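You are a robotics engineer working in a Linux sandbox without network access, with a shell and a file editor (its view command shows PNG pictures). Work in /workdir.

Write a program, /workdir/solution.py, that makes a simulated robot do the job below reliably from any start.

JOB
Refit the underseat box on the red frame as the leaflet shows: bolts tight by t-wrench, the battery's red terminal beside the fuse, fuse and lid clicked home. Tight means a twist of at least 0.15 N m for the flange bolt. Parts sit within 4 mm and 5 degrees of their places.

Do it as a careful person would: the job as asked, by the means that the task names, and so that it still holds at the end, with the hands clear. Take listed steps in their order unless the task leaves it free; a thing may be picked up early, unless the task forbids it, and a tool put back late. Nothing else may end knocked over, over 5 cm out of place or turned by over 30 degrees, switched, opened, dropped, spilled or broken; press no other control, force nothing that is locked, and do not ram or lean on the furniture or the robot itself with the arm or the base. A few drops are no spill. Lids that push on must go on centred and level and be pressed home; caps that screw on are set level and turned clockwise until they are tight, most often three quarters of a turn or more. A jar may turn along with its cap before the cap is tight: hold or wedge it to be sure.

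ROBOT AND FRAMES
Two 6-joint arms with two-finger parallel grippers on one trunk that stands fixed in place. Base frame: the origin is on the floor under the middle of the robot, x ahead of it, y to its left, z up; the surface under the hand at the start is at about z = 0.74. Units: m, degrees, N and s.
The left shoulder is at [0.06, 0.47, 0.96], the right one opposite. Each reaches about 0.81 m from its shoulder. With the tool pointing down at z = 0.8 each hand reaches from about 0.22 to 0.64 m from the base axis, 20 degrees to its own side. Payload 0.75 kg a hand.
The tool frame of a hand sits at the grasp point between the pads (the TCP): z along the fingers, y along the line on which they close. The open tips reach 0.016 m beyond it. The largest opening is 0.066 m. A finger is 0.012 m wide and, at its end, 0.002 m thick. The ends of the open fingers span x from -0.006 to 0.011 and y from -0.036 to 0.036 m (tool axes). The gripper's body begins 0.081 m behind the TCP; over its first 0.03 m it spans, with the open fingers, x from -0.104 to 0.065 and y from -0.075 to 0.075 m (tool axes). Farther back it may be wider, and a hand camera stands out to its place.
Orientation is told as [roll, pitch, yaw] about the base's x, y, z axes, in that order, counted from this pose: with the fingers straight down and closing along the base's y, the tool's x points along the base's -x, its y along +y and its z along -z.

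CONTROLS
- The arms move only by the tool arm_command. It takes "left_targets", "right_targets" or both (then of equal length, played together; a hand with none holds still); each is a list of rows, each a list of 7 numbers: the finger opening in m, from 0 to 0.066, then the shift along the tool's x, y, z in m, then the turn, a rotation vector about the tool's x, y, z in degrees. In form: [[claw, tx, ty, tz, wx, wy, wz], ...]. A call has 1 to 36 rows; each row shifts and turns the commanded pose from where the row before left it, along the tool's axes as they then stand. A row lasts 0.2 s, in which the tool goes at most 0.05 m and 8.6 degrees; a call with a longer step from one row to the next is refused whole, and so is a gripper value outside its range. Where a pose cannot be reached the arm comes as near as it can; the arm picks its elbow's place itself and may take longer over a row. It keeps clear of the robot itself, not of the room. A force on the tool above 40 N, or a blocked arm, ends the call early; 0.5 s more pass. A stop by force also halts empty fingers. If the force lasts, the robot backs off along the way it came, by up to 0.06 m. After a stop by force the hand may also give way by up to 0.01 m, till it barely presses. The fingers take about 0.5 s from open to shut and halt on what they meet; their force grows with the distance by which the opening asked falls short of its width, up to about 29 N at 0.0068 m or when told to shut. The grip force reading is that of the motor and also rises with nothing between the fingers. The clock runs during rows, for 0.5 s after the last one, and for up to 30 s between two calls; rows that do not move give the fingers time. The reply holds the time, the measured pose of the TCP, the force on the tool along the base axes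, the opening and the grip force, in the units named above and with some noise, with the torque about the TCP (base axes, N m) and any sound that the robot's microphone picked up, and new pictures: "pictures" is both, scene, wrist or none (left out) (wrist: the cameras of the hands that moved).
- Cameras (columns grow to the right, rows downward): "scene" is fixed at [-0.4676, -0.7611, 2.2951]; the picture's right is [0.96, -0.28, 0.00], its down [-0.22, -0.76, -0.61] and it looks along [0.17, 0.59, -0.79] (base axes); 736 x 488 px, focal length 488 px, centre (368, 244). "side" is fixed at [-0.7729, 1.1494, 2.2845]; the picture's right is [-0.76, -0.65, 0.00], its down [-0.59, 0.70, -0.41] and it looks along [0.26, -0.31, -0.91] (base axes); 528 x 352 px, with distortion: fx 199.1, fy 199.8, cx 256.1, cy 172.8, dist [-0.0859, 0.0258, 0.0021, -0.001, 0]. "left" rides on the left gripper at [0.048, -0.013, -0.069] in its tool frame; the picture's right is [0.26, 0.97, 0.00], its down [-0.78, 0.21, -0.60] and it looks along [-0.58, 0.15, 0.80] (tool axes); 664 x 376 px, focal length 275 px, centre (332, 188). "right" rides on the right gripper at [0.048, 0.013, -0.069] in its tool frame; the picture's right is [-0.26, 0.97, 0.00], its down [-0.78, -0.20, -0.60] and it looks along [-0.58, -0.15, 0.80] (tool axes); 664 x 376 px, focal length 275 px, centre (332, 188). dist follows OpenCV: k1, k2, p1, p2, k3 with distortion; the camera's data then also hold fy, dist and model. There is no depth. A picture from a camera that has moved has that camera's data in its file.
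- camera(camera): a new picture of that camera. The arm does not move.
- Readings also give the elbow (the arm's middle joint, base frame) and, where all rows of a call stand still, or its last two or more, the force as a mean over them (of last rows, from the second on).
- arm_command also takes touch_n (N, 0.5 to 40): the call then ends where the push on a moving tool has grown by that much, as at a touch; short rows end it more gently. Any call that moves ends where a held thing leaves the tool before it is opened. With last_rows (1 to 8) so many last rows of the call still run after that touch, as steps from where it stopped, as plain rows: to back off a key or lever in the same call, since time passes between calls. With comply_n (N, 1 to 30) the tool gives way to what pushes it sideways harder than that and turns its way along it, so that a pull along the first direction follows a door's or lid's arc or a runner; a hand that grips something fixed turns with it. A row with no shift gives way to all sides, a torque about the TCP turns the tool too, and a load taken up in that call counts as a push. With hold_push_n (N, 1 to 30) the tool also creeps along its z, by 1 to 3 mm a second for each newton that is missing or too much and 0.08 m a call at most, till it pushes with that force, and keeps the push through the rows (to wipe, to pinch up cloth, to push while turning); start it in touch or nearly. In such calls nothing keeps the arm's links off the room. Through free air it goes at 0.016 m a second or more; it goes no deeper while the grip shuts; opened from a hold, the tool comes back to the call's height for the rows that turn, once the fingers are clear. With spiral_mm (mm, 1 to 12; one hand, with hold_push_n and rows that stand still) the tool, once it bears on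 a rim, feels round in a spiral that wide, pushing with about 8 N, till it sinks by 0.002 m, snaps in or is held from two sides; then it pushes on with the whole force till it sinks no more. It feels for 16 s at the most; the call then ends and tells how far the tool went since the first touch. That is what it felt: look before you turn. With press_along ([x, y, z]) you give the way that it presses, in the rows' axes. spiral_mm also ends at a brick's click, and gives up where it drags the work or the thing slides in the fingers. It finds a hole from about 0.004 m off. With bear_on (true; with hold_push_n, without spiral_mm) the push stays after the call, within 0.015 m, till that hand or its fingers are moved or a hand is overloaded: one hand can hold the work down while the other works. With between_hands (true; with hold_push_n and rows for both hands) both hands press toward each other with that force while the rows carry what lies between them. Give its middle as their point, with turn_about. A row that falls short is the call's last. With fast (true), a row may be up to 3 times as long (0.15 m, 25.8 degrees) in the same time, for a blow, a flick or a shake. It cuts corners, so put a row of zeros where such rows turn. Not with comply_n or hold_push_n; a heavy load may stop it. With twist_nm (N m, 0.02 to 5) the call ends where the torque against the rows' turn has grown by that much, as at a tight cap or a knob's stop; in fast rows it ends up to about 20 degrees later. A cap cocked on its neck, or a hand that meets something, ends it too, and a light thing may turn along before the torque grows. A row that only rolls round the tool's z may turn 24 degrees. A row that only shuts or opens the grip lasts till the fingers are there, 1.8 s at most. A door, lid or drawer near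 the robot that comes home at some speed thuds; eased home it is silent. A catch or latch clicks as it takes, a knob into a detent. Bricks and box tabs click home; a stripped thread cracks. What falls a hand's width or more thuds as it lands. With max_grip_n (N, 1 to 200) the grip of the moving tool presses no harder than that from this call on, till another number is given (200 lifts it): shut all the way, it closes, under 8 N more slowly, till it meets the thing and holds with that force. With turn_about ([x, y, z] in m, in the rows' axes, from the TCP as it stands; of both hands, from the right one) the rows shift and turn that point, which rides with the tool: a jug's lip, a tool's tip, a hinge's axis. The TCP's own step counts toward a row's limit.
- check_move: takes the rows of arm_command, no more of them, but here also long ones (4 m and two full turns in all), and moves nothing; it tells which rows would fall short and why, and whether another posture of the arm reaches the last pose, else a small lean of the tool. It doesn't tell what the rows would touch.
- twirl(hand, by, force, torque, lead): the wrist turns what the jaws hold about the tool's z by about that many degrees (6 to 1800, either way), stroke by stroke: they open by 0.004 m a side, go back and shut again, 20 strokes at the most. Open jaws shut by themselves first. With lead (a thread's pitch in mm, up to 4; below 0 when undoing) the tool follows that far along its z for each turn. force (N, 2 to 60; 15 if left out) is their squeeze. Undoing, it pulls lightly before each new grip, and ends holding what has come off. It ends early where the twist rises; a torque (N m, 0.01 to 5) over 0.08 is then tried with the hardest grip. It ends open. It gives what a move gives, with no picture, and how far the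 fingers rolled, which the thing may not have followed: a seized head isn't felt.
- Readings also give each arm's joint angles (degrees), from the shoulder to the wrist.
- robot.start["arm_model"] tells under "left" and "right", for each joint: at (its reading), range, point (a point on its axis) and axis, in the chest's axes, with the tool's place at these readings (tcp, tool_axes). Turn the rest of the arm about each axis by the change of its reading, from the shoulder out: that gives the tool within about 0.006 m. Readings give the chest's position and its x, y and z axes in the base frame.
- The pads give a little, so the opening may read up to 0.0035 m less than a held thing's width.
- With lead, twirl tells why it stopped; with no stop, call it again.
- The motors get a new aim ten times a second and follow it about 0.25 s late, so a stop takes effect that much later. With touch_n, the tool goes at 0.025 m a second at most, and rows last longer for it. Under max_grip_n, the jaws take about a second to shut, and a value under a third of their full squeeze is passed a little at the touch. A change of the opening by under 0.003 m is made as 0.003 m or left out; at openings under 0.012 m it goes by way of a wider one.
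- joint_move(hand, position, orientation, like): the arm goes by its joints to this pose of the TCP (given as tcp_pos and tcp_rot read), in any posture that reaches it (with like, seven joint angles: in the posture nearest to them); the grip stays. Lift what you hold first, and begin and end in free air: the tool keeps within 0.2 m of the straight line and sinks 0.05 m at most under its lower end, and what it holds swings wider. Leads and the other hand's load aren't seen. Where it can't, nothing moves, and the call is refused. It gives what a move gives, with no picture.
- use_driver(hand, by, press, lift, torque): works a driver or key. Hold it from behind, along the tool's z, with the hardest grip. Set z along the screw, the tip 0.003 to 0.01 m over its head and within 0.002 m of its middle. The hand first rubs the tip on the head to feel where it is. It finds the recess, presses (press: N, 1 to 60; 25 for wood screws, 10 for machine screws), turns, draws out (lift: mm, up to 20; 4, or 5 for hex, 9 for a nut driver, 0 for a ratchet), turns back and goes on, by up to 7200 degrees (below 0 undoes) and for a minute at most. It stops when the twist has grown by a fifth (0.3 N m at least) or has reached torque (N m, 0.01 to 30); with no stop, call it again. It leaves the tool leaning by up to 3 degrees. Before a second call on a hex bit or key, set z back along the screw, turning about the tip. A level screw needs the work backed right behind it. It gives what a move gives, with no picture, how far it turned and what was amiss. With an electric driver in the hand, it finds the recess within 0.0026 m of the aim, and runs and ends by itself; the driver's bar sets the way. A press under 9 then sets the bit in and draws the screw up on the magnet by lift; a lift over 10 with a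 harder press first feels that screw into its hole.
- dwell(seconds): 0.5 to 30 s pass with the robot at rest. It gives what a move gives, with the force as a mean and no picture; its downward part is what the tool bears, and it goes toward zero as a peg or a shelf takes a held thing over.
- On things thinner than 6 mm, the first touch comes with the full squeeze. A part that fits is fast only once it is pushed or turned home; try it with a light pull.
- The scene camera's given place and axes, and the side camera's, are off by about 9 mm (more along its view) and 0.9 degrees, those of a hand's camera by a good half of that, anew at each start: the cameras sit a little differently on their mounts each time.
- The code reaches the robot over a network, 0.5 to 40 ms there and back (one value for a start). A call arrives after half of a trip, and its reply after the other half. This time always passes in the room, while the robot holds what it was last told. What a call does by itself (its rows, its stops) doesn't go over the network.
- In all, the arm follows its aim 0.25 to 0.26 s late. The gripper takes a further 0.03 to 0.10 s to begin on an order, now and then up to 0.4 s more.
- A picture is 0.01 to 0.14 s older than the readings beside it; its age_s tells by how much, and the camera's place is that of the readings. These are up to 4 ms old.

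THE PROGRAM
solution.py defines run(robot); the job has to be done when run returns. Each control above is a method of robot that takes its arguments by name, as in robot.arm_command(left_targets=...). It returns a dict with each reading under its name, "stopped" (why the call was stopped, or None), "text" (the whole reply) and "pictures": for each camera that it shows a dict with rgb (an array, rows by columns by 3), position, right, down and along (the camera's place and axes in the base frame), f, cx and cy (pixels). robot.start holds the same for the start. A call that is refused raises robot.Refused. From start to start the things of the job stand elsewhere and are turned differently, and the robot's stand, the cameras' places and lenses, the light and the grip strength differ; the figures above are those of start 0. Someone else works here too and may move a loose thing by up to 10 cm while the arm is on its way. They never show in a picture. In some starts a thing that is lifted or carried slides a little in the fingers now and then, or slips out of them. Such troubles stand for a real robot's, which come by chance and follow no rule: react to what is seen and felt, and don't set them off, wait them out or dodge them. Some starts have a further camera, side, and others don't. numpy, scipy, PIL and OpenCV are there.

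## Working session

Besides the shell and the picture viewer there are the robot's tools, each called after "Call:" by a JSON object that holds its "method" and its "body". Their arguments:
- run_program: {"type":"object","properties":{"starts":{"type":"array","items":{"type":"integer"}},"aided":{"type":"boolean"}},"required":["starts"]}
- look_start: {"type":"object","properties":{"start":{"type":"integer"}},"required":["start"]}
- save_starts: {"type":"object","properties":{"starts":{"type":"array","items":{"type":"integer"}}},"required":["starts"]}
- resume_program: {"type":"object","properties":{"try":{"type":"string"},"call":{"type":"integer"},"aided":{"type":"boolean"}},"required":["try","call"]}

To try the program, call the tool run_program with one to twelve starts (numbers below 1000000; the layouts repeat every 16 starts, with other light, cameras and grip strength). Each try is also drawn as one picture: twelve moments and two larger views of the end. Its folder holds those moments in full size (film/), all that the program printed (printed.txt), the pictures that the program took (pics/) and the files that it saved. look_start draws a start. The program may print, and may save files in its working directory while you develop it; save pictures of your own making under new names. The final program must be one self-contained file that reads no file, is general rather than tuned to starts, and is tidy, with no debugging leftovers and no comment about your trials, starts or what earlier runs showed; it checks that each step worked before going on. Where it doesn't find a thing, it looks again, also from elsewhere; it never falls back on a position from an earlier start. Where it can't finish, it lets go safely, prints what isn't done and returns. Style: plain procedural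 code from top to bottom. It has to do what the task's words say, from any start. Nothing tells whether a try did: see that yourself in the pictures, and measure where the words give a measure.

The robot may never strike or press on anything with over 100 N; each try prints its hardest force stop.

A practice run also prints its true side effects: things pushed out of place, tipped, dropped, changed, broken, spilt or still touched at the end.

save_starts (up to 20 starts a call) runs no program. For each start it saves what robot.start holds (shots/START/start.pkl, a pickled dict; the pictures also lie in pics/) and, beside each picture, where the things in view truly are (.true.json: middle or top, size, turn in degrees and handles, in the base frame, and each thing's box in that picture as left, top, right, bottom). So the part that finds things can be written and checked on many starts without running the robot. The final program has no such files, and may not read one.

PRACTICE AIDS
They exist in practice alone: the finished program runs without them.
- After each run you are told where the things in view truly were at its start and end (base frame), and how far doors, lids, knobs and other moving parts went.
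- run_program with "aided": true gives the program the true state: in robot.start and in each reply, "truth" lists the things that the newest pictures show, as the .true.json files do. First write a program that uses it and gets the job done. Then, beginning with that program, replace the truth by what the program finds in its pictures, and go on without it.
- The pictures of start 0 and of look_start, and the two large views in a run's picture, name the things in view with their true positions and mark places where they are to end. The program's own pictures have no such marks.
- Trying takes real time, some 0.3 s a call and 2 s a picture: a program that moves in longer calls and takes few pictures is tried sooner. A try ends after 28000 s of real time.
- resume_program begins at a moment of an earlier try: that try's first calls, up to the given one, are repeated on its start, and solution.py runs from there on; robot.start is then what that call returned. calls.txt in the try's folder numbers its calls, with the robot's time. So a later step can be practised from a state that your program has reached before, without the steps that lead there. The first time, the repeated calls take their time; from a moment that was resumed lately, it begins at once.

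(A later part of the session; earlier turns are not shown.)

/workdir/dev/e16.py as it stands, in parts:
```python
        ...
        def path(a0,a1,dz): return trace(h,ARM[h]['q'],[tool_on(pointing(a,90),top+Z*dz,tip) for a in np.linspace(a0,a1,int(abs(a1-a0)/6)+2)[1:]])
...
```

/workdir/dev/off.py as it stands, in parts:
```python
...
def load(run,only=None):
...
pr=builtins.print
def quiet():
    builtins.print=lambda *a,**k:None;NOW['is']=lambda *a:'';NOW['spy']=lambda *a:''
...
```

```bash
cd /workdir; ls runs | tail -20; grep -n -i "pop\b\|snap\|click" runs/070_start49/debug.txt | tail -20; grep -n "press\|enter\|Trouble\|== step" runs/070_start49/debug.txt | tail -50; cat dev/dbg.py | head -120
```

```text
067_start35
067_start36
067_start37
068_start37
069_start38
069_start39
069_start40
069_start41
069_start42
069_start43
069_start44
069_start45
070_start46
070_start47
070_start48
070_start49
070_start50
070_start53
070_start57
070_start61
472:Trouble: the fuse does not click home
495:Trouble: the fuse does not click home
515:Trouble: the fuse does not click home
527:   [1666 arm_command] heard: snap
529:   [1667 arm_command] heard: pop
530:   [1668 arm_command] heard: snap
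548:   [1723 arm_command] heard: snap
552:RESULT t 3600.9 cpu 427 calls 1729 pics 443 troubles ['the fuse does not click home', 'the fuse does not click home', 'the fuse does not click home']
195:== step 8 tightening bolt 2 call 688 t 1485.6 cpu 260 pics 214 16:31:17
203:   enter 0 0 0 [ 3.  -1.3  8. ] tilt 1.0 az 146.1 yaw 0.1 | TRUE off [ 0.2  1.1 -1.2] yaw -174 tilt 1
206:   enter -0.6 0 0 [0.3 0.5 0.4] tilt 0.4 az 134.6 yaw 0.2 | TRUE off [ 0.3  1.3 -1.7] yaw -174 tilt 1
254:   enter 0 0 0 [ 0.7 -1.2  0.9] tilt 0.5 az 119.1 yaw -0.2 | TRUE off [-0.3  0.8 -2.1] yaw -10 tilt 0
263:== step 9 tightening bolt 3 call 869 t 1876.8 cpu 273 pics 257 16:33:53
275:   enter 0 0 0 [0.1 0.5 0.8] tilt 0.3 az -41.3 yaw -0.2 | TRUE off [-0.3  0.5 -1. ] yaw -143 tilt 0
326:   enter 0 0 0 [3.2 2.2 7.3] tilt 1.5 az -143.2 yaw -0.2 | TRUE off [ 1.9  0.4 -1.4] yaw 26 tilt 1
329:   enter -0.6 0 0 [-1.  -1.4 -0.3] tilt 0.1 az 38.3 yaw -0.1 | TRUE off [ 0.8  0.3 -1. ] yaw 26 tilt 1
348:== step 10 tightening bolt 4 call 1126 t 2372.2 cpu 290 pics 310 16:37:03
356:   enter 0 0 0 [ 2.2 -0.1  6.1] tilt 1.0 az -174.9 yaw 0.0 | TRUE off [ 1.   1.1 -3.2] yaw 18 tilt 0
359:   enter -0.6 0 0 [1.9 1.1 6.9] tilt 1.4 az -165.2 yaw 0.2 | TRUE off [ 4.   1.6 -3.4] yaw 18 tilt 1
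362:   enter -0.6 -1.0 0 [-1.1 -0.2 -0.6] tilt 0.3 az -90.5 yaw -0.1 | TRUE off [ 0.2  0.2 -3.8] yaw 18 tilt 1
408:== step 11 the wrench back in its stand call 1297 t 2718.7 cpu 301 pics 347 16:39:31
416:   enter 0 0 0 [-0.3  0.8 41.5] tilt 0.1 az 80.4 yaw 0.0 | TRUE off [ 0.   1.2 -0.9] yaw -79 tilt 1
419:== step 12 the battery call 1340 t 2801.6 cpu 307 pics 360 16:40:11
436:   enter 0 0 0 [-0.7 -1.2 22. ] tilt 0.2 az 139.7 yaw -0.2 | TRUE off [-1.2  1.2 -4.2] yaw -90 tilt 0
439:== step 13 the fuse call 1408 t 2948.7 cpu 324 pics 376 16:41:17
459:   enter 0 0 0 [ 1.3 -1.2 10.1] tilt 0.7 az 116.0 yaw 0.0 | TRUE off [ 0.3  2.2 -2. ] yaw -88 tilt 2
462:   enter -0.6 0 0 [ 1.4 -0.8  8. ] tilt 0.5 az 114.9 yaw 0.0 | TRUE off [-0.1  2.3 -2.1] yaw -89 tilt 2
466:   enter -0.6 -1.0 0 [ 0.9 -0.3  3.7] tilt 0.4 az 127.5 yaw 0.2 | TRUE off [-0.6  1.8 -2.4] yaw -90 tilt 2
467:   press 4 [494.  -27.1 816.6] tilt 0.4 az -74.4 yaw 90.4 [-8.9, -7.1, 13.5] [-0.14, -0.38, -0.05]
468:   press 7 [493.3 -26.7 816.4] tilt 0.3 az -66.2 yaw 90.6 [1.0, 0.6, 18.6] [-0.39, -0.21, 0.01]
469:   press 10 [494.1 -26.8 816.3] tilt 0.2 az -87.8 yaw 90.7 [-13.4, -10.4, 21.8] [-0.18, -0.57, -0.11]
470:   press 12 [493.5 -26.9 815.7] tilt 0.3 az 5.3 yaw 91.0 [-17.0, -13.1, 23.6] [-0.41, -0.68, -0.08]
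471: ['traced', 'fit_fuse', 'press_home']
472:Trouble: the fuse does not click home
482:   enter 0 0 0 [ 1.7 -0.   8.6] tilt 0.8 az 140.6 yaw 0.3 | TRUE off [ 0.2  2.3 -2.3] yaw -90 tilt 1
485:   enter -0.6 0 0 [ 0.1 -1.5 12.3] tilt 0.7 az 129.2 yaw -0.3 | TRUE off [-0.3  3.7 -2.7] yaw -90 tilt 4
488:   enter -0.6 -1.0 0 [ 0.9 -0.8  6.5] tilt 0.4 az 179.4 yaw 0.0 | TRUE off [ 0.   2.5 -2.5] yaw -89 tilt 3
490:   press 4 [494.  -27.6 819.1] tilt 1.8 az -62.0 yaw 91.1 [-5.7, -5.2, 16.0] [-0.37, -0.19, -0.01]
491:   press 7 [494.  -27.6 819.1] tilt 1.7 az -64.5 yaw 91.3 [-8.3, -6.4, 19.4] [-0.23, -0.49, -0.07]
492:   press 10 [493.9 -27.6 819. ] tilt 1.7 az -67.1 yaw 91.5 [-11.1, -9.7, 22.3] [-0.13, -0.47, -0.09]
493:   press 12 [494.  -27.5 818.9] tilt 1.7 az -67.1 yaw 91.4 [-8.2, -6.3, 28.1] [-0.52, -0.09, 0.14]
494: ['traced', 'fit_fuse', 'press_home']
495:Trouble: the fuse does not click home
505:   enter 0 0 0 [-2.   0.9 10.3] tilt 0.7 az -36.8 yaw -0.0 | TRUE off [ 0.   1.7 -1.4] yaw 90 tilt 1
508:   enter -0.6 0 0 [-0.3  0.3  7.6] tilt 0.3 az -55.1 yaw -0.0 | TRUE off [-0.6  1.1 -2.1] yaw 91 tilt 3
510:   press 4 [493.8 -26.7 815.9] tilt 1.9 az -95.7 yaw -89.7 [7.7, 4.4, 18.5] [-0.74, 0.53, 0.1]
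511:   press 7 [493.8 -26.6 815.9] tilt 1.9 az -95.7 yaw -89.7 [5.3, 4.0, 21.7] [-0.67, 0.47, 0.08]
512:   press 10 [493.8 -26.6 815.9] tilt 1.9 az -95.7 yaw -89.7 [2.2, 1.2, 25.3] [-0.73, 0.53, 0.12]
513:   press 12 [493.6 -26.6 815.8] tilt 1.8 az -93.2 yaw -89.7 [-12.8, -10.0, 25.6] [-0.25, 0.15, -0.05]
514: ['traced', 'fit_fuse', 'press_home']
515:Trouble: the fuse does not click home
525:   enter 0 0 0 [ 1.8 -0.7  2.7] tilt 0.5 az 151.3 yaw 0.0 | TRUE off [-0.5  2.3 -1.7] yaw -90 tilt 1
526:   press 4 [493.7 -26.  815. ] tilt 0.5 az -25.8 yaw 90.0 [-7.2, -6.1, 15.7] [0.0, -0.22, -0.02]
528:   press 7 [493.7 -26.2 813.6] tilt 0.4 az -27.0 yaw 90.3 [-11.1, -9.7, 18.2] [0.12, -0.46, -0.03]
531:== step 14 the lid call 1670 t 3485.3 cpu 413 pics 431 16:46:10
547:   press 4 [544.5   8.5 853. ] tilt 0.4 az -44.9 yaw -90.5 [7.3, -9.7, 12.9] [0.26, 0.13, 0.16]
549:   press 7 [545.1   8.2 852.3] tilt 0.2 az 18.5 yaw -90.6 [1.0, -0.7, 15.0] [-0.16, 0.0, -0.08]
550:== step -1 end call 1726 t 3591.5 cpu 427 pics 443 16:47:01
import pickle,time,traceback
np.set_printoptions(suppress=True,linewidth=200,precision=3)
import builtins
_DBG=open('debug.txt','w',buffering=1)
def print(*a,**k):
    builtins.print(*a,file=_DBG)
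    if a and str(a[0]).startswith(('Not done','Done','RESULT')): builtins.print(*[str(x)[:600] for x in a])
    if a and a[0]=='Trouble:': TROUBLES.append(str(a[1])[:70])
TROUBLES=[];LOG=[];EXTRA=[];PICS=[];SEEN=set()
_call,_snap=call,snap
def call(control,**kw):
    r=_call(control,**kw)
    if 'truth' in r: NOW['truth']=r['truth']
    for l in r['text'].split('\n'):
        k=l.split(':')[0]
        if not any(s in k for s in('_tcp','_force','_torque','_gap','_joint','_elbow','chest','allow a turn','mean force','age_s','camera','picture','taken','stops so far')) and k!='t' and l.strip(): print('   [%d %s] %s'%(BASE[0]+len(LOG)+1,control,l[:300]))
    LOG.append((control,kw,{k:v for k,v in r.items() if k not in('pictures',)}))
    return r
def snap(h):
    v=_snap(h);v['call']=len(LOG);v['truth']=NOW.get('truth');v['t']=NOW['read']['t'];v['other']=joints(OTHER[h]);PICS.append({k:x for k,x in v.items() if k not in('rgb','free')});return v
def dump():
    pickle.dump(dict(log=LOG,pics=PICS,arm=ARM,world=WORLD,place=PLACE,extra=EXTRA,now={k:v for k,v in NOW.items() if k not in('robot','is','spy')}),open('log.pkl','wb'))
def desc(T): return '%s tilt %.1f az %.1f yaw %.1f'%((T[:3,3]*1000).round(1),slant(T[:3,2]),bearing(T[:3,2]),bearing(T[:3,0]))
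def show(tag,h):
    r=NOW['read'];print('[%d]'%len(LOG),tag,'t',r['t'],'pad',(at(here(h),PAD)*1000).round(1),'miss',((at(here(h),PAD)-at(goal(h),PAD))*1000).round(1),'dq',(joints(h)-ARM[h]['q']).round(1),'F',r[h+'_wrist_force'],'M',r[h+'_ft_torque'],'gap',r[h+'_finger_gap'],r[h+'_finger_force'])
def tell(*names):
    for t in NOW.get('truth') or []:
        if any(n in t['name'] for n in names): print('   truth',t['name'],t['centre'],t['yaw'],t['tilt'],{k:v for k,v in t.items() if k not in('name','centre','yaw','tilt','size','box','foot_top_z')})
_settle=settle
def settle(h,T,point=PAD,*a,**k):
    n=len(LOG);r=_settle(h,T,point,*a,**k)
    print('   settle',r,len(LOG)-n,((at(here(h),point)-at(T,point))*1000).round(1),rvec((here(h)@inv(T))[:3,:3]).round(1));return r
NAMES={'box':'underseat box','battery':'slim battery','lid':'battery lid','fuse':'fuse block','bolt':'flange bolt','wrench':'short t-wrench'}
def truly(name,P):
    "nearest true thing of that kind in the recent pictures"
    n=name.split()[0];m=KIND[n]['model']['points'];c=at(P,(m.min(0)+m.max(0))/2)
    for v in PICS[::-1][:12]:
        L=[(np.linalg.norm(c-t['centre']),i,t) for i,t in enumerate(v['truth'] or []) if t['name']==NAMES[n]]
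        if L and min(L)[0]<0.03:
            t=min(L)[2];return '| TRUE off %s yaw %.0f tilt %.0f'%(((c-t['centre'])*1000).round(1),t['yaw'],t['tilt'])
    return '| none'
def spy(h):
    if 'truth' not in NOW: return ''
    snap(h);return truly(ARM[h]['thing'],held(h))
NOW['extra']=EXTRA;NOW['is']=truly;NOW['spy']=spy
import glob,os
BASE=[0];STOP=[99];TRIES=[9]
_do=do
def state(): return dict(arm=ARM,world=WORLD,place=PLACE,fitted=FITTED,threads={n:(p,[{k:v[k] for k in('hand','q')} for v in V]) for n,(p,V) in THREADS.items()},now={k:v for k,v in NOW.items() if k not in('robot','is','spy','extra')},random=RANDOM.bit_generator.state)
def do(step,arguments):
    k=next((i for i,s in enumerate(STEPS) if s[1:]==(step,arguments)),-1)
    if k>=0:
        call('dwell',seconds=0.5)
        pickle.dump(dict(state(),k=k,calls=BASE[0]+len(LOG)),open('ck_%02d.pkl'%k,'wb'))
    print('== step',k,STEPS[k][0] if k>=0 else 'end','call',BASE[0]+len(LOG),'t',NOW['read']['t'],'cpu %.0f'%time.process_time(),'pics',len(PICS),time.strftime('%H:%M:%S'))
    if k>=STOP[0]: return False
    def traced(*a):
        try: step(*a)
        except Failed: snapfail();print(''.join(traceback.format_exc().splitlines(True)[3::2][:0]),[f.name for f in traceback.extract_tb(sys.exc_info()[2])]);raise
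    n=[0]
    def limited(*a):
        n[0]+=1
        if n[0]>TRIES[0] and k>=0: raise KeyboardInterrupt
        traced(*a)
    try: return _do(limited,arguments)
    except KeyboardInterrupt: return False
import sys
_run,_begin=run,begin
def resume(robot):
    for f in sorted(glob.glob('/workdir/runs/*/ck_*.pkl'),key=os.path.getmtime)[::-1]:
        D=pickle.load(open(f,'rb'));r=D['now']['read']
        if abs(r['t']-robot.start['t'])<0.35 and np.abs(np.subtract(r['left_tcp_pos'],robot.start['left_tcp_pos'])).max()<0.002:
            ARM.update(D['arm']);WORLD.update(D['world']);PLACE.update(D['place']);FITTED.update(D['fitted']);THREADS.update(D.get('threads',{}));NOW.update(D['now']);RANDOM.bit_generator.state=D['random']
            NOW.update(robot=robot,read=robot.start);cv2.setNumThreads(1);BASE[0]=D['calls'];print('resumed',f);return D['k']
    raise RuntimeError('no checkpoint at %s'%robot.start['t'])
def run(robot):
    try:
        if robot.start['t']==0: return _run(robot)
        left=STEPS[resume(robot):]
        while left and do(*left[0][1:]): left.pop(0)
        do(recover,())
        print('Not done: '+left[0][0] if left else 'Done.')
    except BaseException: print(traceback.format_exc());raise
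    finally:
        print('RESULT t',NOW['read']['t'],'cpu %.0f'%time.process_time(),'calls',len(LOG),'pics',len(PICS),'troubles',TROUBLES);dump()
def snapfail():
    tb=sys.exc_info()[2];loc=[]
    while tb:
        f=tb.tb_frame;loc.append((f.f_code.co_name,{k:v for k,v in f.f_locals.items() if isinstance(v,(str,float,int,np.ndarray))}));tb=tb.tb_next
    pickle.dump(dict(state(),loc=loc),open('fail_%d.pkl'%(BASE[0]+len(LOG)),'wb'))
```

```bash
cd /workdir; cat tmp/o7.py; cat dev/stop.py dev/short.py; cat tmp/j5.py
```

```text
import sys;sys.path.insert(0,'/workdir/tmp')
from j5 import *
for run in ('070_start49','070_start50','070_start46'):
  restore(run,'ck_13');NOW['chance']=0
  for h in HANDS: ARM[h]['q']=parked(h);hold(h)
  E,seat=endings_for('fuse');pr(run,desc(seat))
  for z in (29,30):
    for h in HANDS:
      out=[]
      for lean in (0,5,10,15,20,25,30,35,40):
        best=(np.inf,)
        for g in grips((0.12*lean,0,z),Y,(lean,),20.5,34)+grips((-0.12*lean,0,z),Y,(-lean,),20.5,34):
          for way in E:
            c=effort(h,'fuse',way,g,0.0255)+4*max(0,g['tool'][2,0])
            if c<best[0]:
              T=up(-0.003)@way[0]@g['tool'];q=posture(h,T,1.5)
              pts=at(T,np.r_[finger_outline(np.arange(0,95,2))+Y*0.0104,(finger_outline(np.arange(0,95,2))+Y*0.0104)*[1,-1,1],GRIPPER])
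              best=(c,distances(pts,('fuse',)).min()*1000,-1 if q is None else q[2])
        if len(best)>1: out.append('%d: c%.1f room %.1f elbow %.0f |'%(lean,*best))
      pr(z,h,*out)
STOP[0]=99;TRIES[0]=5
STEPS[2:12]=[]
import sys;sys.path.insert(0,'/workdir/dev')
from off import *
import off
quiet()
RUNS={0:'042_start0',1:'060_start1',2:'060_start2',3:'061_start3',4:'060_start4',5:'060_start5',6:'060_start6',7:'061_start7',8:'061_start8',9:'061_start9',10:'060_start10',11:'061_start11',12:'061_start12',13:'060_start13',14:'061_start14',15:'061_start15'}
def endings_for(name):
    B=PLACE['box']
    if name in BOLTS:
        seat=shift(hole('box',BOLTS.index(name),COLLAR_TOP)+0.0048*Z)
        stages = (0, 0), (0, 20), (0, 40), (0.03, 40), (0.03, 20), (0.03, 0)
        return [[up(z) @ seat @ pose(rz(yaw - turn)) for z, turn in stages] for yaw in range(0, 360, 15)],seat
    if name=='battery':
        seat=B @ shift(np.array([-111.9, 0, 4.4]) * MM);return [lifts(up(0.015) @ seat, 0.1)],seat
    if name=='fuse':
        e=[lifts(B @ pose(rz(yaw), (SOCKET - 14 * Z) * MM), 0.06) for yaw in (0, 180)];return e,up(-0.003)@e[0][0]
    if name=='lid':
        seat=B @ shift(np.array([-107, 0, 99.5]) * MM);return [lifts(seat, 0.04)],seat
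    if name=='box':
        seat = level(PLACE['frame']) @ up(BOX_RISE * MM);return [lifts(up(0.02) @ seat, 0.125)],seat
def setup(k):
    restore(RUNS[k],'ck_01');NOW.setdefault('tried',[]);NOW.setdefault('missed',[]);NOW['limit']=STALL;NOW['chance']=0
    for h in HANDS: ARM[h]['q']=parked(h);hold(h)
    for n,P in list(PLACE.items()): put(n,P)
def chain_of(name,endings,P):
    out=[]
    for leg in range(6):
        h,how,T,places,left=plan(name,P,endings)
        hz=hazard(name,T,how['gap']);sl=slide(h,name,P,T)
        c=efforts(h,name,how,endings,places);k=(c+left).argmin()
        out.append('%s%s%s c%.1f'%(h[0],' hz%.1f'%hz if hz>0.5 else '',' slide%d'%len(sl) if sl else '',c[k]))
        if k<len(endings): return out
        P=places[k-len(endings)];put(name,P);out.append('(%d,%d,%d)'%tuple(P[:3,3]*1000))
    return out+['LOOP']
if __name__=='__main__':
  for k in map(int,sys.argv[1:]):
    setup(k);pr('layout',k,'frame',(PLACE['frame'][:2,3]*1000).round())
    for name in ['box']+BOLTS+['battery','fuse','lid']:
        e,seat=endings_for(name);t=time.time()
        try: r=' '.join(chain_of(name,e,PLACE[name]))
        except Failed as x: r='FAILED'
        pr('  ',name,r,'%.0fs'%(time.time()-t),flush=True)
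        put(name,seat);FITTED.add(name)
```

```bash
cd /workdir; grep -n -A22 "== step 14" runs/069_start38/debug.txt | cut -c1-260 | tail -14; grep -n "stopped\|force" runs/069_start38/debug.txt | cut -c1-300| tail; cat > tmp/q1.py <<'E'
import sys;sys.path.insert(0,'/workdir/dev')
from off import *
import pickle
quiet()
for run,a,b in (('070_start49',1663,1670),):
    D=pickle.load(open('/workdir/runs/%s/log.pkl'%run,'rb'))
    for i in range(a,b):
        c,kw,r=D['log'][i]
        h='right' if 'right_targets' in kw else 'left'
        pr(i+1,c,h,r.get('heard'),r[h+'_tcp_pos'],r[h+'_tcp_rot'],r[h+'_wrist_force'],r[h+'_ft_torque'],r[h+'_finger_gap'],np.round(np.sum(kw.get(h+'_targets',[[0]*7]),0),4))
D=pickle.load(open('/workdir/runs/069_start38/log.pkl','rb'))
k=[i for i,l in enumerate(D['log']) if l[2].get('stopped') and 'force' in l[2]['stopped']][-1]
for i in range(k-5,k+3):
        c,kw,r=D['log'][i]
        h='right' if 'right_targets' in kw or kw.get('hand')=='right' else 'left'
        pr(i+1,c,h,r.get('heard'),r.get('stopped'),r[h+'_tcp_pos'],r[h+'_tcp_rot'],r[h+'_wrist_force'],r[h+'_ft_torque'],r[h+'_finger_gap'],np.round(np.sum(kw.get(h+'_targets',[[0]*7]),0),4))
E
OMP_NUM_THREADS=1 python tmp/q1.py
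```

```text
453-   pre lid left [565.8 386.1 760.9] tilt 155.1 az -130.3 yaw -129.9 [-0.5 -0.1 -0. ] 0.43 | TRUE off [-0.4 -0.3  0. ] yaw 140 tilt 0
454-   settle True 2 [ 0.6 -0.   0.1] [-0.2 -0.3 -0.1]
455-   settle True 0 [-0.4 -0.3  0.5] [-0.1  0.2 -0.3]
456-   hold lid [ 0.5 -0.5 -0.1] tilt 1.1 az 17.0 yaw 0.6 0.47 0.0109 tilt 1 | TRUE off [-0.4  0.1 -0.6] yaw 140 tilt 0
457-   hold lid [-0.5 -0.1 -1.2] tilt 1.0 az -109.1 yaw -0.3 0.49 0.0109 tilt 1 | TRUE off [ 1.  -0.5 -1.3] yaw -90 tilt 1
458-   settle True 4 [ 0.3 -0.1  0.5] [-0.1 -0.  -0.1]
459-   settle True 2 [-0.1 -0.5  0.1] [-0.   0.   0.2]
460-   press 4 [545.8 107.2 853.8] tilt 0.4 az 7.7 yaw -90.6 [-5.0, 4.9, 9.4] [0.01, -0.55, -0.11]
461-   [1471 arm_command] heard: snap
462-   press 7 [545.8 107.5 853. ] tilt 0.5 az -5.0 yaw -90.6 [-9.6, 8.2, 15.3] [-0.14, -0.49, -0.1]
463-   [1472 arm_command] stopped in row 2 (left hand): the force on the tool passed its limit at 40 N (the readings are from after the stop); the commanded pose is now the measured one
464- ['traced', 'fit_lid', 'let_go', 'follow', 'send']
465-Trouble: the left arm was stopped in row 2 (left hand): the force on the tool passed its limit at 40 N (the readings are from after the stop); the commanded pose is now the measured one
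466-== step -1 end call 1476 t 3105.3 cpu 302 pics 381 15:51:13
194:   [692 arm_command] stopped in row 7 (left hand): the torque grew by the amount asked; the commanded pose is now the measured one
252:   [852 arm_command] stopped in row 8 (left hand): the torque grew by the amount asked; the commanded pose is now the measured one
320:   [1054 arm_command] stopped in row 6 (right hand): the torque grew by the amount asked; the commanded pose is now the measured one
374:   [1203 arm_command] stopped in row 5 (right hand): the torque grew by the amount asked; the commanded pose is now the measured one
379:   [1219 arm_command] stopped in row 4 (right hand): the torque grew by the amount asked; the commanded pose is now the measured one
463:   [1472 arm_command] stopped in row 2 (left hand): the force on the tool passed its limit at 40 N (the readings are from after the stop); the commanded pose is now the measured one
465:Trouble: the left arm was stopped in row 2 (left hand): the force on the tool passed its limit at 40 N (the readings are from after the stop); the commanded pose is now the measured one
468:RESULT t 3107.2 cpu 302 calls 1478 pics 381 troubles ['the left arm was stopped in row 2 (left hand): the force on the tool p']
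1664 arm_command right None [0.4947, -0.0316, 0.8598] [1.5, -20.0, 90.8] [3.7, 2.5, 1.5] [-0.18, 0.16, 0.05] 0.0209 [ 0.     -0.0003 -0.0006  0.0032  0.0016 -0.0031 -0.0003]
1665 arm_command right None [0.4948, -0.0313, 0.8592] [1.7, -19.9, 90.8] [-7.2, -6.1, 15.7] [0.0, -0.22, -0.02] 0.0209 [ 0.      0.0143  0.0046  0.0217 -1.8919  2.1358  0.6097]
1666 arm_command right snap [0.4946, -0.0311, 0.8581] [1.7, -19.9, 91.1] [-11.1, -9.7, 18.2] [0.12, -0.46, -0.03] 0.0209 [ 0.      0.0046  0.0013  0.0075 -0.6131  0.7036  0.1993]
1667 arm_command right pop [0.4946, -0.0312, 0.8582] [1.7, -19.9, 91.1] [-5.5, -6.3, 0.2] [0.15, -0.19, -0.05] 0.0209 [ 0.     -0.0186 -0.0049 -0.0309  2.7164 -2.8603 -1.197 ]
1668 arm_command right snap [0.4942, -0.0309, 0.8582] [1.8, -20.0, 91.1] [-2.8, -1.2, 1.0] [0.02, -0.06, 0.04] 0.0299 [ 0.09   -0.0003  0.0002  0.     -0.0849  0.0054  0.0269]
1669 arm_command right None [0.4936, -0.0333, 0.9112] [2.1, -19.3, 91.1] [7.8, 5.6, -1.1] [-0.13, -0.06, 0.04] 0.0299 [ 0.3    -0.0202  0.0015 -0.0565  0.0058  0.0482 -0.0878]
1670 dwell left None [0.2827, 0.4515, 1.0995] [-0.1, -15.2, -4.9] [1.2, -0.3, 0.1] [0.03, 0.02, -0.01] 0.0659 [0 0 0 0 0 0 0]
1467 arm_command left None None [0.5414, 0.0907, 0.8815] [0.3, 22.8, -179.4] [-6.4, 6.5, -0.7] [-0.08, -0.17, -0.06] 0.0109 [ 0.     -0.0005 -0.      0.0012  0.1215 -0.0796 -0.0271]
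1468 arm_command left None None [0.5403, 0.0913, 0.8788] [0.2, 22.6, -179.4] [-3.7, 4.6, -2.3] [-0.2, -0.14, -0.06] 0.0109 [ 0.     -0.0007 -0.0002  0.0006  0.0382 -0.0473  0.0595]
1469 arm_command left None None [0.5402, 0.0916, 0.8752] [0.0, 22.9, -180.0] [6.3, -5.8, -0.4] [0.21, 0.05, 0.01] 0.0109 [ 0.     -0.0019 -0.0005  0.0046 -0.0969  0.0425  0.0595]
1470 arm_command left None None [0.5401, 0.0915, 0.8743] [0.0, 22.8, 180.0] [-5.0, 4.9, 9.4] [0.01, -0.55, -0.11] 0.0109 [ 0.     -0.0159 -0.0049  0.0207  1.7241 -2.4637  0.4907]
1471 arm_command left snap None [0.5402, 0.0918, 0.8735] [-0.1, 22.7, -180.0] [-9.6, 8.2, 15.3] [-0.14, -0.49, -0.1] 0.0109 [ 0.     -0.0051 -0.0014  0.0072  0.5591 -0.8092  0.1638]
1472 arm_command left None stopped in row 2 (left hand): the force on the tool passed its limit at 40 N (the readings are from after the stop); the commanded pose is now the measured one [0.5392, 0.0906, 0.8706] [-0.2, 22.5, 179.8] [0.9, -1.9, 1.7] [-0.12, -0.07, 0.0] 0.0259 [ 0.078   0.0188  0.0052 -0.0278 -2.0756  3.2302 -0.2459]
1473 joint_move left None None [0.5404, 0.0904, 0.8715] [0.1, 22.8, -179.9] [7.5, -6.4, 1.2] [0.09, 0.22, 0.07] 0.0206 [0 0 0 0 0 0 0]
1474 arm_command left None None [0.5398, 0.0908, 0.8712] [-0.1, 22.7, -179.9] [-7.3, 6.9, -1.8] [-0.14, -0.18, -0.11] 0.0325 [0.0652 0.     0.     0.     0.     0.     0.    ]
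```

```bash
cd /workdir; grep -n "see_held\|finger_solids\|clicks" src/*.py; cat src/p9a.py
```

```text
src/p2.py:9:    NOW['clicks'] += any(word in str(reply.get('heard')) for word in ('snap', 'click'))
src/p2.py:167:    NOW.update(robot=robot, read=robot.start, table=0.74, pictures=0, clicks=0, missed=[], tried=[],
src/p8.py:46:def finger_solids(T, gap):
src/p8.py:50:def see_held(name, views, I, gap, down):
src/p8.py:53:    fingers, doubt = finger_solids(np.eye(4), gap), kind(name)['doubt']
src/p8.py:78:        I, score = see_held(name, views, ARM[h]['inside'], opening(h), -T[2, :3])
src/p9.py:154:    clicks = NOW['clicks']
src/p9.py:161:        if NOW['clicks'] > clicks:
src/p9a.py:70:        pivot, solids = at(T, [PAD[0], 0, SHAFT[1]]), finger_solids(T, opening(h))


# --------------------------------------------------------------- the wrench

SHAFT = 0.113, 0.0047                      # the height of the grip on the shaft, and the shaft's tool z in it
BAR = 0.1595, 0.022                        # the same for the grip along the bar
HEAD = 0.0072                              # the height of the socket's mouth over a bolt's flange, on its head
TWISTS = 0.28, 0.4, 0.52                   # N m; a bolt is tight from 0.15 on, but rubbing also adds to the twist
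UNLADEN = 'wrench', 'load', 'other arm'    # left out when the room round the wrench is judged


def beside(W, azimuth, height, depth):
    """The pose of a level tool that points along an azimuth and has the wrench at W between its fingers."""
    return W @ tool_on(pointing(azimuth - bearing(W[:3, 0]), 90), Z * height, np.array([PAD[0], 0, depth]))


def over(h, point, azimuth):
    """The tool's pose that holds the wrench upright on a point while it points along an azimuth."""
    T = inv(ARM[h]['inside'])
    return pose(rz(azimuth - bearing(T[:3, 2])), point) @ T


def sweep(h, point):
    """The lowest and the highest azimuth between which a hand can swing round the wrench on a point."""
    spans = [[]]
    for azimuth in bearing(point - SHOULDER[h]) + np.arange(-87, 88, 3):
        qs = [posture(h, beside(shift(point), azimuth, *where), 4) for where in (SHAFT, BAR)]
        if all(q is not None and q[4] < -12 and clearance(h, q, 0.066, (*UNLADEN, 'shoulder')) > 0.004 for q in qs):
            spans[-1].append(azimuth)
        else:
            spans.append([])
    span = max(spans, key=len)
    if len(span) < 22:
        raise Failed('the %s hand has no room to turn the wrench' % h)
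    return span[0], span[-1]


def swing(h, point, azimuth, gap=None, **options):
    """Turn the tool about the upright line through a point until it points along an azimuth."""
    T = goal(h)
    by = wrap(azimuth - bearing(T[:3, 2]))
    qs = trace(h, ARM[h]['q'], [about(point, rz(turn)) @ T for turn in np.linspace(0, by, int(abs(by) / 6) + 2)[1:]])
    if qs is None:
        raise Failed('the %s hand cannot swing the wrench' % h)
    return follow(h, qs, gap, **options)


def evidence(views, W, solids, drops=(0,), blur=0, parts=(STEM, HANDLE)):
    """How much the views bear out some parts of the wrench, if it is lower than W by each of `drops` (mm)."""
    changes, stem = -np.outer(drops, [*W[:3, 2], 0, 0, 0]), [block(W, (-6.5, 6.5), (-6.5, 6.5), (0, 154))]
    found = [edge_scores(views, part, W, changes, blur, [*solids, *stem * (part is HANDLE)]) for part in parts]
    return sum((scores - 0.05) * weight for scores, weight in found)


def fit_wrench(views, W, spread, solids, drops, pivot):
    """The wrench's likely poses near W, or lower by one of `drops` (mm), with their scores. Its bar may be
    turned any way unless `spread` leaves no doubt of that."""
    W = refine(views, STEM, W, np.multiply(spread, [1, 1, 0, 1, 1, 0]), (3, 2, 1), solids, pivot=pivot)[0]
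    yaws = np.arange(-90, 90, 4) if spread[5] else [0]
    table = np.float32([evidence(views, W @ pose(rz(yaw)), solids, drops, 2) for yaw in yaws])
    table -= np.add.outer(0.05 * np.abs(yaws), 0.15 * np.abs(drops))
    return [refine(views, WRENCH, W @ pose(rz(yaws[i]), -drops[j] * MM * Z), np.multiply(spread, 0.7),
                   (2, 1, 1, 0, 0), solids, pivot=pivot) for i, j in peaks(table - table.min() + 1, 5)[:3]]


def see_wrench(views, W, spread, h=None):
    """The pose of the wrench that should be at W. It may lean on its foot, or have swung and slid in a hand."""
    if h:
        T = here(h)
        pivot, solids = at(T, [PAD[0], 0, SHAFT[1]]), finger_solids(T, opening(h))
        height, room = at(inv(W), pivot)[2], max(distances(W[None, :3, 3], ('wrench',))[0], 0)
        rise, fall = max(height - 0.07, 0.003) if spread[5] else 0.003, max(min(BAR[0] - height, room + 0.003), 0)
        drops = 1.5 * np.arange(-int(rise / 0.0015), int(fall / 0.0015) + 1)
        moved = [shift(depth * MM * T[:3, 2]) @ about(pivot, rot(T[:3, 1], swing)) @ W
                 for swing in range(-40, 41, 2) for depth in (-3, 0, 3)]
    else:
        pivot, solids, drops = W[:3, 3], (), 1.5 * np.arange(-2 * spread[2], 2 * spread[2] + 1)
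        moved = [about(pivot, rot(lean, 1)) @ W for lean in lattice((-8, 8), (-8, 8), (0, 0), 1.6) / MM]
    parts = (STEM, HANDLE) if h else (STEM,)
    table = np.array([evidence(views, P, solids, drops, 2, parts) - 0.15 * np.abs(drops) for P in moved])
    guesses, fits = [(W, drops)], []
    for i in np.argsort(-table.max(1)):
        if all(angle(moved[i], other) > 2.5 for other, _ in guesses[1:]):
            drop = drops[table[i].argmax()]
            guesses.append((moved[i] @ up(-drop * MM), drops - drop))
    for some in (guesses[:2], guesses[2:8]):
        fits += [fit for P, lower in some for fit in fit_wrench(views, P, spread, solids, lower, pivot)]
        seen, score = max(fits, key=lambda fit: evidence(views, fit[0], solids)[0]
                          - 0.05 * angle(fit[0], W) - 250 * apart(fit[0], W))
        print('   wrench', desc(seen), round(score, 2), NOW['is']('wrench', seen))  # DBG
        if score > 0.33 and np.linalg.norm(seen[:3, 2] - W[:3, 2]) < 0.05:
            break
    if score < 0.25:
        raise Failed('the wrench is not seen')
    return seen


def check_wrench(h, views, turn):
    """See how the wrench sits in a hand, with its own camera and some views by the other hand."""
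    if not 0.004 < opening(h) < 0.012:
        raise Failed('the wrench is not in the hand')
    carry(h, 'wrench', inv(here(h)) @ see_wrench([snap(h), *views], held(h), [1.5, 1.5, 2, 1.5, 1.5, turn], h))


def check_socket(h):
    """See how the wrench hangs in a hand while the other one watches the socket. That one view leaves its
    height in doubt, which therefore stays as it was known."""
    view, before = snap(OTHER[h]), grip_height(h)
    check_wrench(h, [dict(view, camera=NOW['watch'] @ view['camera'])], 0)
    if abs(grip_height(h) - before) > 0.008:
        raise Failed('the wrench seems to have slid in the fingers')
    carry(h, 'wrench', ARM[h]['inside'] @ up(grip_height(h) - before))


def grip_height(h):
    return at(inv(ARM[h]['inside']), PAD)[2]


def swung(h):
    """By how many degrees the wrench is off square in a hand."""
    return abs(slant(ARM[h]['inside'][:3, 2]) - 90)


def watch_bar(h):
    """Have the other hand look down on the wrench in a hand."""
    views = look(at(held(h), 0.13 * Z), 0.25, 2, (), (25, 62), OTHER[h])
    if views:
        check_wrench(h, views, 4)
    park(OTHER[h])


def watch_socket(h, W, name):
    """Have the other hand watch the socket go down to W and onto a thing, which shows by how much that
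    hand's camera is off."""
    WORLD['wrench'] = [part for turn in range(-30, 31, 10) for part in wrench_blocks(W @ pose(rz(turn), 0.005 * Z))]
    views = look(middle(name) + 0.04 * Z, 0.17, 1, ('wrench',), (50, 90), OTHER[h])
    del WORLD['wrench']
    if not views:
        raise Failed('the %s hand cannot watch the wrench' % OTHER[h])
    P, score = refine(views, kind(name)['model'], PLACE[name], [0.8, 0.8, 0.8, 0, 0, 1], (1, 1, 0, 0, 0))
    print('   watch', ((P - PLACE[name])[:3, 3] * 1000).round(1), round(score, 2), [np.linalg.norm(v['camera'][:3, 3] - middle(name)).round(3) for v in views])  # DBG
    NOW['watch'] = shift((PLACE[name] - P)[:3, 3] * (score > 0.15))
    check_socket(h)


def grasp_shaft(h):
    """Shut the fingers, which are round the shaft, on the wrench."""
    if not 0.004 < grip(h, 0) < 0.012:
        raise Failed('the fingers missed the wrench')
    I = inv(here(h)) @ PLACE['wrench']
    shaft = at(I, at(inv(I), PAD) * Z)
    carry(h, 'wrench', shift(-shaft[1] * Y) @ about(shaft, rz(wrap(180 - bearing(I[:3, 2])))) @ I)


def reach_wrench(h, azimuth, height=SHAFT[0]):
    """Come to the upright wrench from the side, and take it by its shaft."""
    T = beside(PLACE['wrench'], azimuth, height, SHAFT[1])
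    travel(h, solve(h, T @ up(-0.06), posture(h, T), 1.5), 0.066)
    put('wrench', see_wrench([snap(h)], PLACE['wrench'], [1, 1, 1, 0.5, 0.5, 0]))
    T = beside(PLACE['wrench'], azimuth, height, SHAFT[1])
    line(h, T, 0.026, step=0.008)
    learn(h)
    settle(h, T, tolerance=0.001, lever=0.05, tries=4)
    grasp_shaft(h)


def leave_wrench(h):
    """Open the fingers and back away from the upright wrench."""
    put('wrench', held(h))
    hold(h)
    follow(h, [joints(h)], 0.026)
    line(h, goal(h) @ up(-0.06), step=0.01)


def best_azimuth(h, point, height=SHAFT[0]):
    """The azimuth from which a hand best comes to the wrench on a point and lifts it, in sight of the other."""
    def cost(azimuth):
        T = beside(shift(point), azimuth, height, SHAFT[1])
        q = posture(h, T, 6)
        way = q is not None and trace(h, q, [T @ up(-0.03), T @ up(-0.06), T @ up(-0.03), *lifts(T, 0.125)])
        if not way:
            return np.inf
        bent = -np.array(way)[:, 4]
        awkward = abs(azimuth - radial) + 0.3 * SIDE[h] * azimuth + 3 * max(0, 30 - bent[0]) + 5 * max(0, bent.max() - 98)
        return awkward - 5000 * min(least_room(h, way, 0.066, UNLADEN), 0.02)

    radial = bearing(point - SHOULDER[h])
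    return min(radial + np.arange(-100, 101, 5), key=cost)


def pass_wrench(g):
    """Give the wrench from a hand to the other, which takes it beside the first one's fingers."""
    h, point = OTHER[g], np.array([0.36, 0, PLACE['box'][2, 3] + 0.18])
    travel(g, posture(g, over(g, point, -65 * SIDE[g])))
    watch_bar(g)
    put('wrench', held(g))
    height = grip_height(g)
    reach_wrench(h, -65 * SIDE[h], height - 0.032 if height > 0.092 else max(SHAFT[0], height + 0.032))
    leave_wrench(g)
    del WORLD['wrench']
    park(g)


def wrench_stands():
    """Tell if the wrench is seen to stand where it was left."""
    for attempt in range(2 if PLACE['wrench'][2, 2] > 0.8 else 0):
        views = look(middle('wrench'), 0.22, 3, ('wrench',), (20, 70))
        try:
            put('wrench', see_wrench(views, PLACE['wrench'], [1.5, 1.5, 4, 1, 1, 4]))
        except Failed:
            continue
        if apart(PLACE['stand'], PLACE['wrench']) < 0.02:
            put('stand', refine(views, STAND, PLACE['stand'], [1.5, 1.5, 0.5, 0, 0, 1], solids=WORLD['wrench'])[0])
            print('   stand', desc(PLACE['stand']))  # DBG
        return True
    return False


def pick_up_wrench():
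    """Take the wrench from where it has fallen, and have the other hand take it square."""
    if PLACE['wrench'][2, 2] > 0.8:
        seek('wrench')
    locate('wrench')
    put('wrench', PLACE['wrench'] @ pose(rz(180 * (PLACE['wrench'][2, 1] < 0))))
    h, how, T, _, _ = plan('wrench', PLACE['wrench'], [])
    park(OTHER[h])
    take(h, 'wrench', how, T)
    pass_wrench(h)


def get_wrench(h):
    """Have the wrench square in a hand: from where it is, and by way of the other hand if need be."""
    if not holder('wrench') and wrench_stands():
        point = PLACE['wrench'][:3, 3]
        g = 'left' if point[1] > 0 else 'right'
        reach_wrench(g, best_azimuth(g, point))
        line(g, up(0.1) @ goal(g), step=0.008)
    if not holder('wrench'):
        pick_up_wrench()
    if holder('wrench') == h and swung(h) > 4:
        pass_wrench(h)
    if holder('wrench') != h:
        pass_wrench(OTHER[h])


def hover(h, point, azimuth, height):
    """Bring the wrench above a point, and see that it is still square in the hand."""
    go_above(h, over(h, point, azimuth), height)
    watch_bar(h)
    if swung(h) > 12:
        raise Failed('the wrench has swung in the fingers')
    return over(h, point, azimuth) @ ARM[h]['inside']


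def feel_head(h, W):
    """Lower the wrench toward W, where it is turned so that the socket cannot go on the bolt. The touch on the
    head tells how far the wrench reaches down from the hand."""
    T = W @ inv(ARM[h]['inside'])
    line(h, up(0.016) @ T, step=0.008)
    learn(h)
    settle(h, up(0.015) @ T, ARM[h]['inside'][:3, 3], 0.001, 0.03, 3)
    for height in np.arange(0.001, -0.012, -0.003):
        line(h, up(height) @ T, step=0.003)
        above = held(h)[2, 3] - W[2, 3]
        print('   feel', round(height * 1000), desc(inv(W) @ held(h)), NOW['spy'](h))  # DBG
        if above > height + 0.0045:
            carry(h, 'wrench', ARM[h]['inside'] @ up(HEAD - above))
            return line(h, up(above + 0.008) @ T, step=0.004)
    raise Failed('the socket does not meet the bolt')


def engage(h, name, azimuth):
    """Set the socket on the head of a bolt, flats to flats, with the hand within 30 degrees of an azimuth."""
    point = at(PLACE[name], 0.0015 * Z)
    W = hover(h, point, azimuth, 0.075)
    turn = wrap(bearing(PLACE[name][:3, 0]) - bearing(W[:3, 0]), 60)
    feel_head(h, W @ pose(rz(turn - np.copysign(30, turn))))
    W = W @ pose(rz(turn))
    line(h, up(0.03) @ W @ inv(ARM[h]['inside']), step=0.01)
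    watch_socket(h, W, name)
    enter(h, W, HEAD, 0.009, 0.0013, 0.03, check_socket, (8, -8, 19, -19))
    put('wrench', pose(rz(bearing(held(h)[:3, 0])), point))
    hold(h)
    follow(h, [joints(h)], 0.026)
    park(OTHER[h])
    line(h, beside(PLACE['wrench'], bearing(goal(h)[:3, 2]), *SHAFT))
    see_bar(h, name)


def see_bar(h, name, azimuth=None):
    """Open the hand wide and note how the wrench and the bolt under it are turned, if need be as also seen
    from another azimuth. Gives the bar's bearing."""
    grip(h, 0.066)
    views = [snap(h)]
    if azimuth is not None:
        swing(h, PLACE['wrench'][:3, 3], azimuth)
        views.append(snap(h))
    yaw = bearing(see_wrench(views, PLACE['wrench'], [1, 1, 1, 1, 1, 3])[:3, 0])
    put('wrench', pose(rz(yaw), PLACE['wrench'][:3, 3]))
    put(name, pose(rz(yaw + 5), PLACE[name][:3, 3]))
    return yaw


def clockwise(before, after):
    """How far the bar has been turned between two of its bearings."""
    return (before - after + 25) % 180 - 25


def run_down(h, name, low, high):
    """Spin the wrench by its shaft, stroke by stroke, until it slips in the fingers."""
    point = PLACE['wrench'][:3, 3]
    for stroke in range(int(3000 / (high - low))):
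        before = bearing(PLACE['wrench'][:3, 0])
        swing(h, point, high, 0.026)
        learn(h)
        grip(h, 0)
        swing(h, point, low)
        gap = opening(h)  # DBG
        short = clockwise(before, see_bar(h, name)) < 0.75 * (high - low)
        print('   stroke', stroke, round(clockwise(before, bearing(PLACE['wrench'][:3, 0]))), round(high - low), gap)  # DBG
        if short and clockwise(before, see_bar(h, name, low + 50)) < 0.75 * (high - low):
            return
    raise Failed('the bolt does not seat')


def pull_bar(h, name, azimuth, low, twist):
    """Take the wrench along its bar and turn it toward `low`. Tells if the twist came to be enough, and how
    far the wrench has turned."""
    point = PLACE['wrench'][:3, 3]
    T = beside(PLACE['wrench'], azimuth, *BAR)
    swing(h, point, azimuth, 0.066)
    line(h, up(SHAFT[0] - BAR[0]) @ T)
    line(h, T, step=0.01)
    learn(h)
    settle(h, T, tolerance=0.001, lever=0.05, tries=3)
    if not 0.006 < grip(h, 0) < 0.012:
        raise Failed('the fingers missed the bar')
    ran = swing(h, point, low, twist_nm=twist)
    print('   pulled', ran, round(azimuth - bearing(here(h)[:3, 2])), round(azimuth - low), opening(h), NOW['read'][h + '_ft_torque'])  # DBG
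    follow(h, [joints(h)], 0.066)
    line(h, beside(PLACE['wrench'], bearing(goal(h)[:3, 2]), SHAFT[0], BAR[1]), step=0.01)
    line(h, beside(PLACE['wrench'], bearing(goal(h)[:3, 2]), *SHAFT))
    return not ran, clockwise(azimuth, see_bar(h, name, azimuth))


def lift_wrench(h, azimuth):
    """Take the wrench by its shaft and lift it off the bolt. Where the socket binds, take it anew."""
    W = PLACE['wrench']
    for aside in (0, 5, -5, 10, -10):
        swing(h, W[:3, 3], azimuth + aside, 0.026)
        learn(h)
        settle(h, beside(W, azimuth + aside, *SHAFT), tolerance=0.001, lever=0.05, tries=3)
        grasp_shaft(h)
        T = goal(h)
        line(h, up(0.025) @ T, step=0.004)
        print('   lifted', desc(inv(T) @ here(h)))  # DBG
        if here(h)[2, 3] > T[2, 3] + 0.012:
            return line(h, up(0.075) @ T, step=0.005)
        line(h, T, step=0.005)
        put('wrench', W)
        hold(h)
        follow(h, [joints(h)], 0.026)
    raise Failed('the wrench binds on the bolt')


def tighten(n):
    """Run the n-th bolt down with the wrench, and tighten it by the bar."""
    name = BOLTS[n]
    h = 'left' if PLACE[name][1, 3] > PLACE['box'][1, 3] else 'right'
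    get_wrench(h)
    place = PLACE[name][:2, 3]
    seated = np.r_[place, hole('box', n, COLLAR_TOP)[2]]
    low, high = sweep(h, seated)
    centre = (low + high) / 2
    print('   sweep', low, high)  # DBG
    engage(h, name, centre)
    stops, turned = 0, 0
    for attempt in range(10):
        if not attempt or turned > 70:
            run_down(h, name, max(low, centre - 57), min(high, centre + 57))
            turned = 0
        put('wrench', pose(PLACE['wrench'][:3, :3], seated + 0.0015 * Z))
        put(name, pose(PLACE[name][:3, :3], seated))
        azimuth = low + (bearing(PLACE['wrench'][:3, 0]) - low) % 180
        if not low + 40 < azimuth < high:
            turn = -60 if azimuth - 60 > low + 40 and azimuth - 60 < high else 60
            lift_wrench(h, centre - turn / 2)
            engage(h, name, centre + turn / 2)
            continue
        stopped, more = pull_bar(h, name, azimuth, max(low, azimuth - 55), TWISTS[stops])
        stops, turned = stops + stopped, turned + more
        print('   tight?', stops, round(turned))  # DBG
        if stopped and (turned > 20 or stops == len(TWISTS)):
            return lift_wrench(h, centre)
    raise Failed('the %s does not get tight' % name)


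def return_wrench():
    h = 'left' if PLACE['stand'][1, 3] > 0 else 'right'
    get_wrench(h)
    point = at(PLACE['stand'], STAND_FLOOR * MM * Z)
    W = hover(h, point, best_azimuth(h, point, grip_height(h)), 0.115)
    line(h, up(0.07) @ W @ inv(ARM[h]['inside']), step=0.01)
    watch_socket(h, up(0.04) @ W, 'stand')
    T = enter(h, W, (STAND_TOP - STAND_FLOOR) * MM, 0.008, 0.0016, 0.1, check_socket)
    line(h, up(0.001) @ T, step=0.006)
    print('   in stand', desc(inv(W) @ held(h)), NOW['spy'](h))  # DBG
    leave_wrench(h)
    if see_wrench([snap(h)], W, [1, 1, 2, 1.5, 1.5, 3])[2, 3] > point[2] + 0.01:
        raise Failed('the wrench does not stand in its stand')
```

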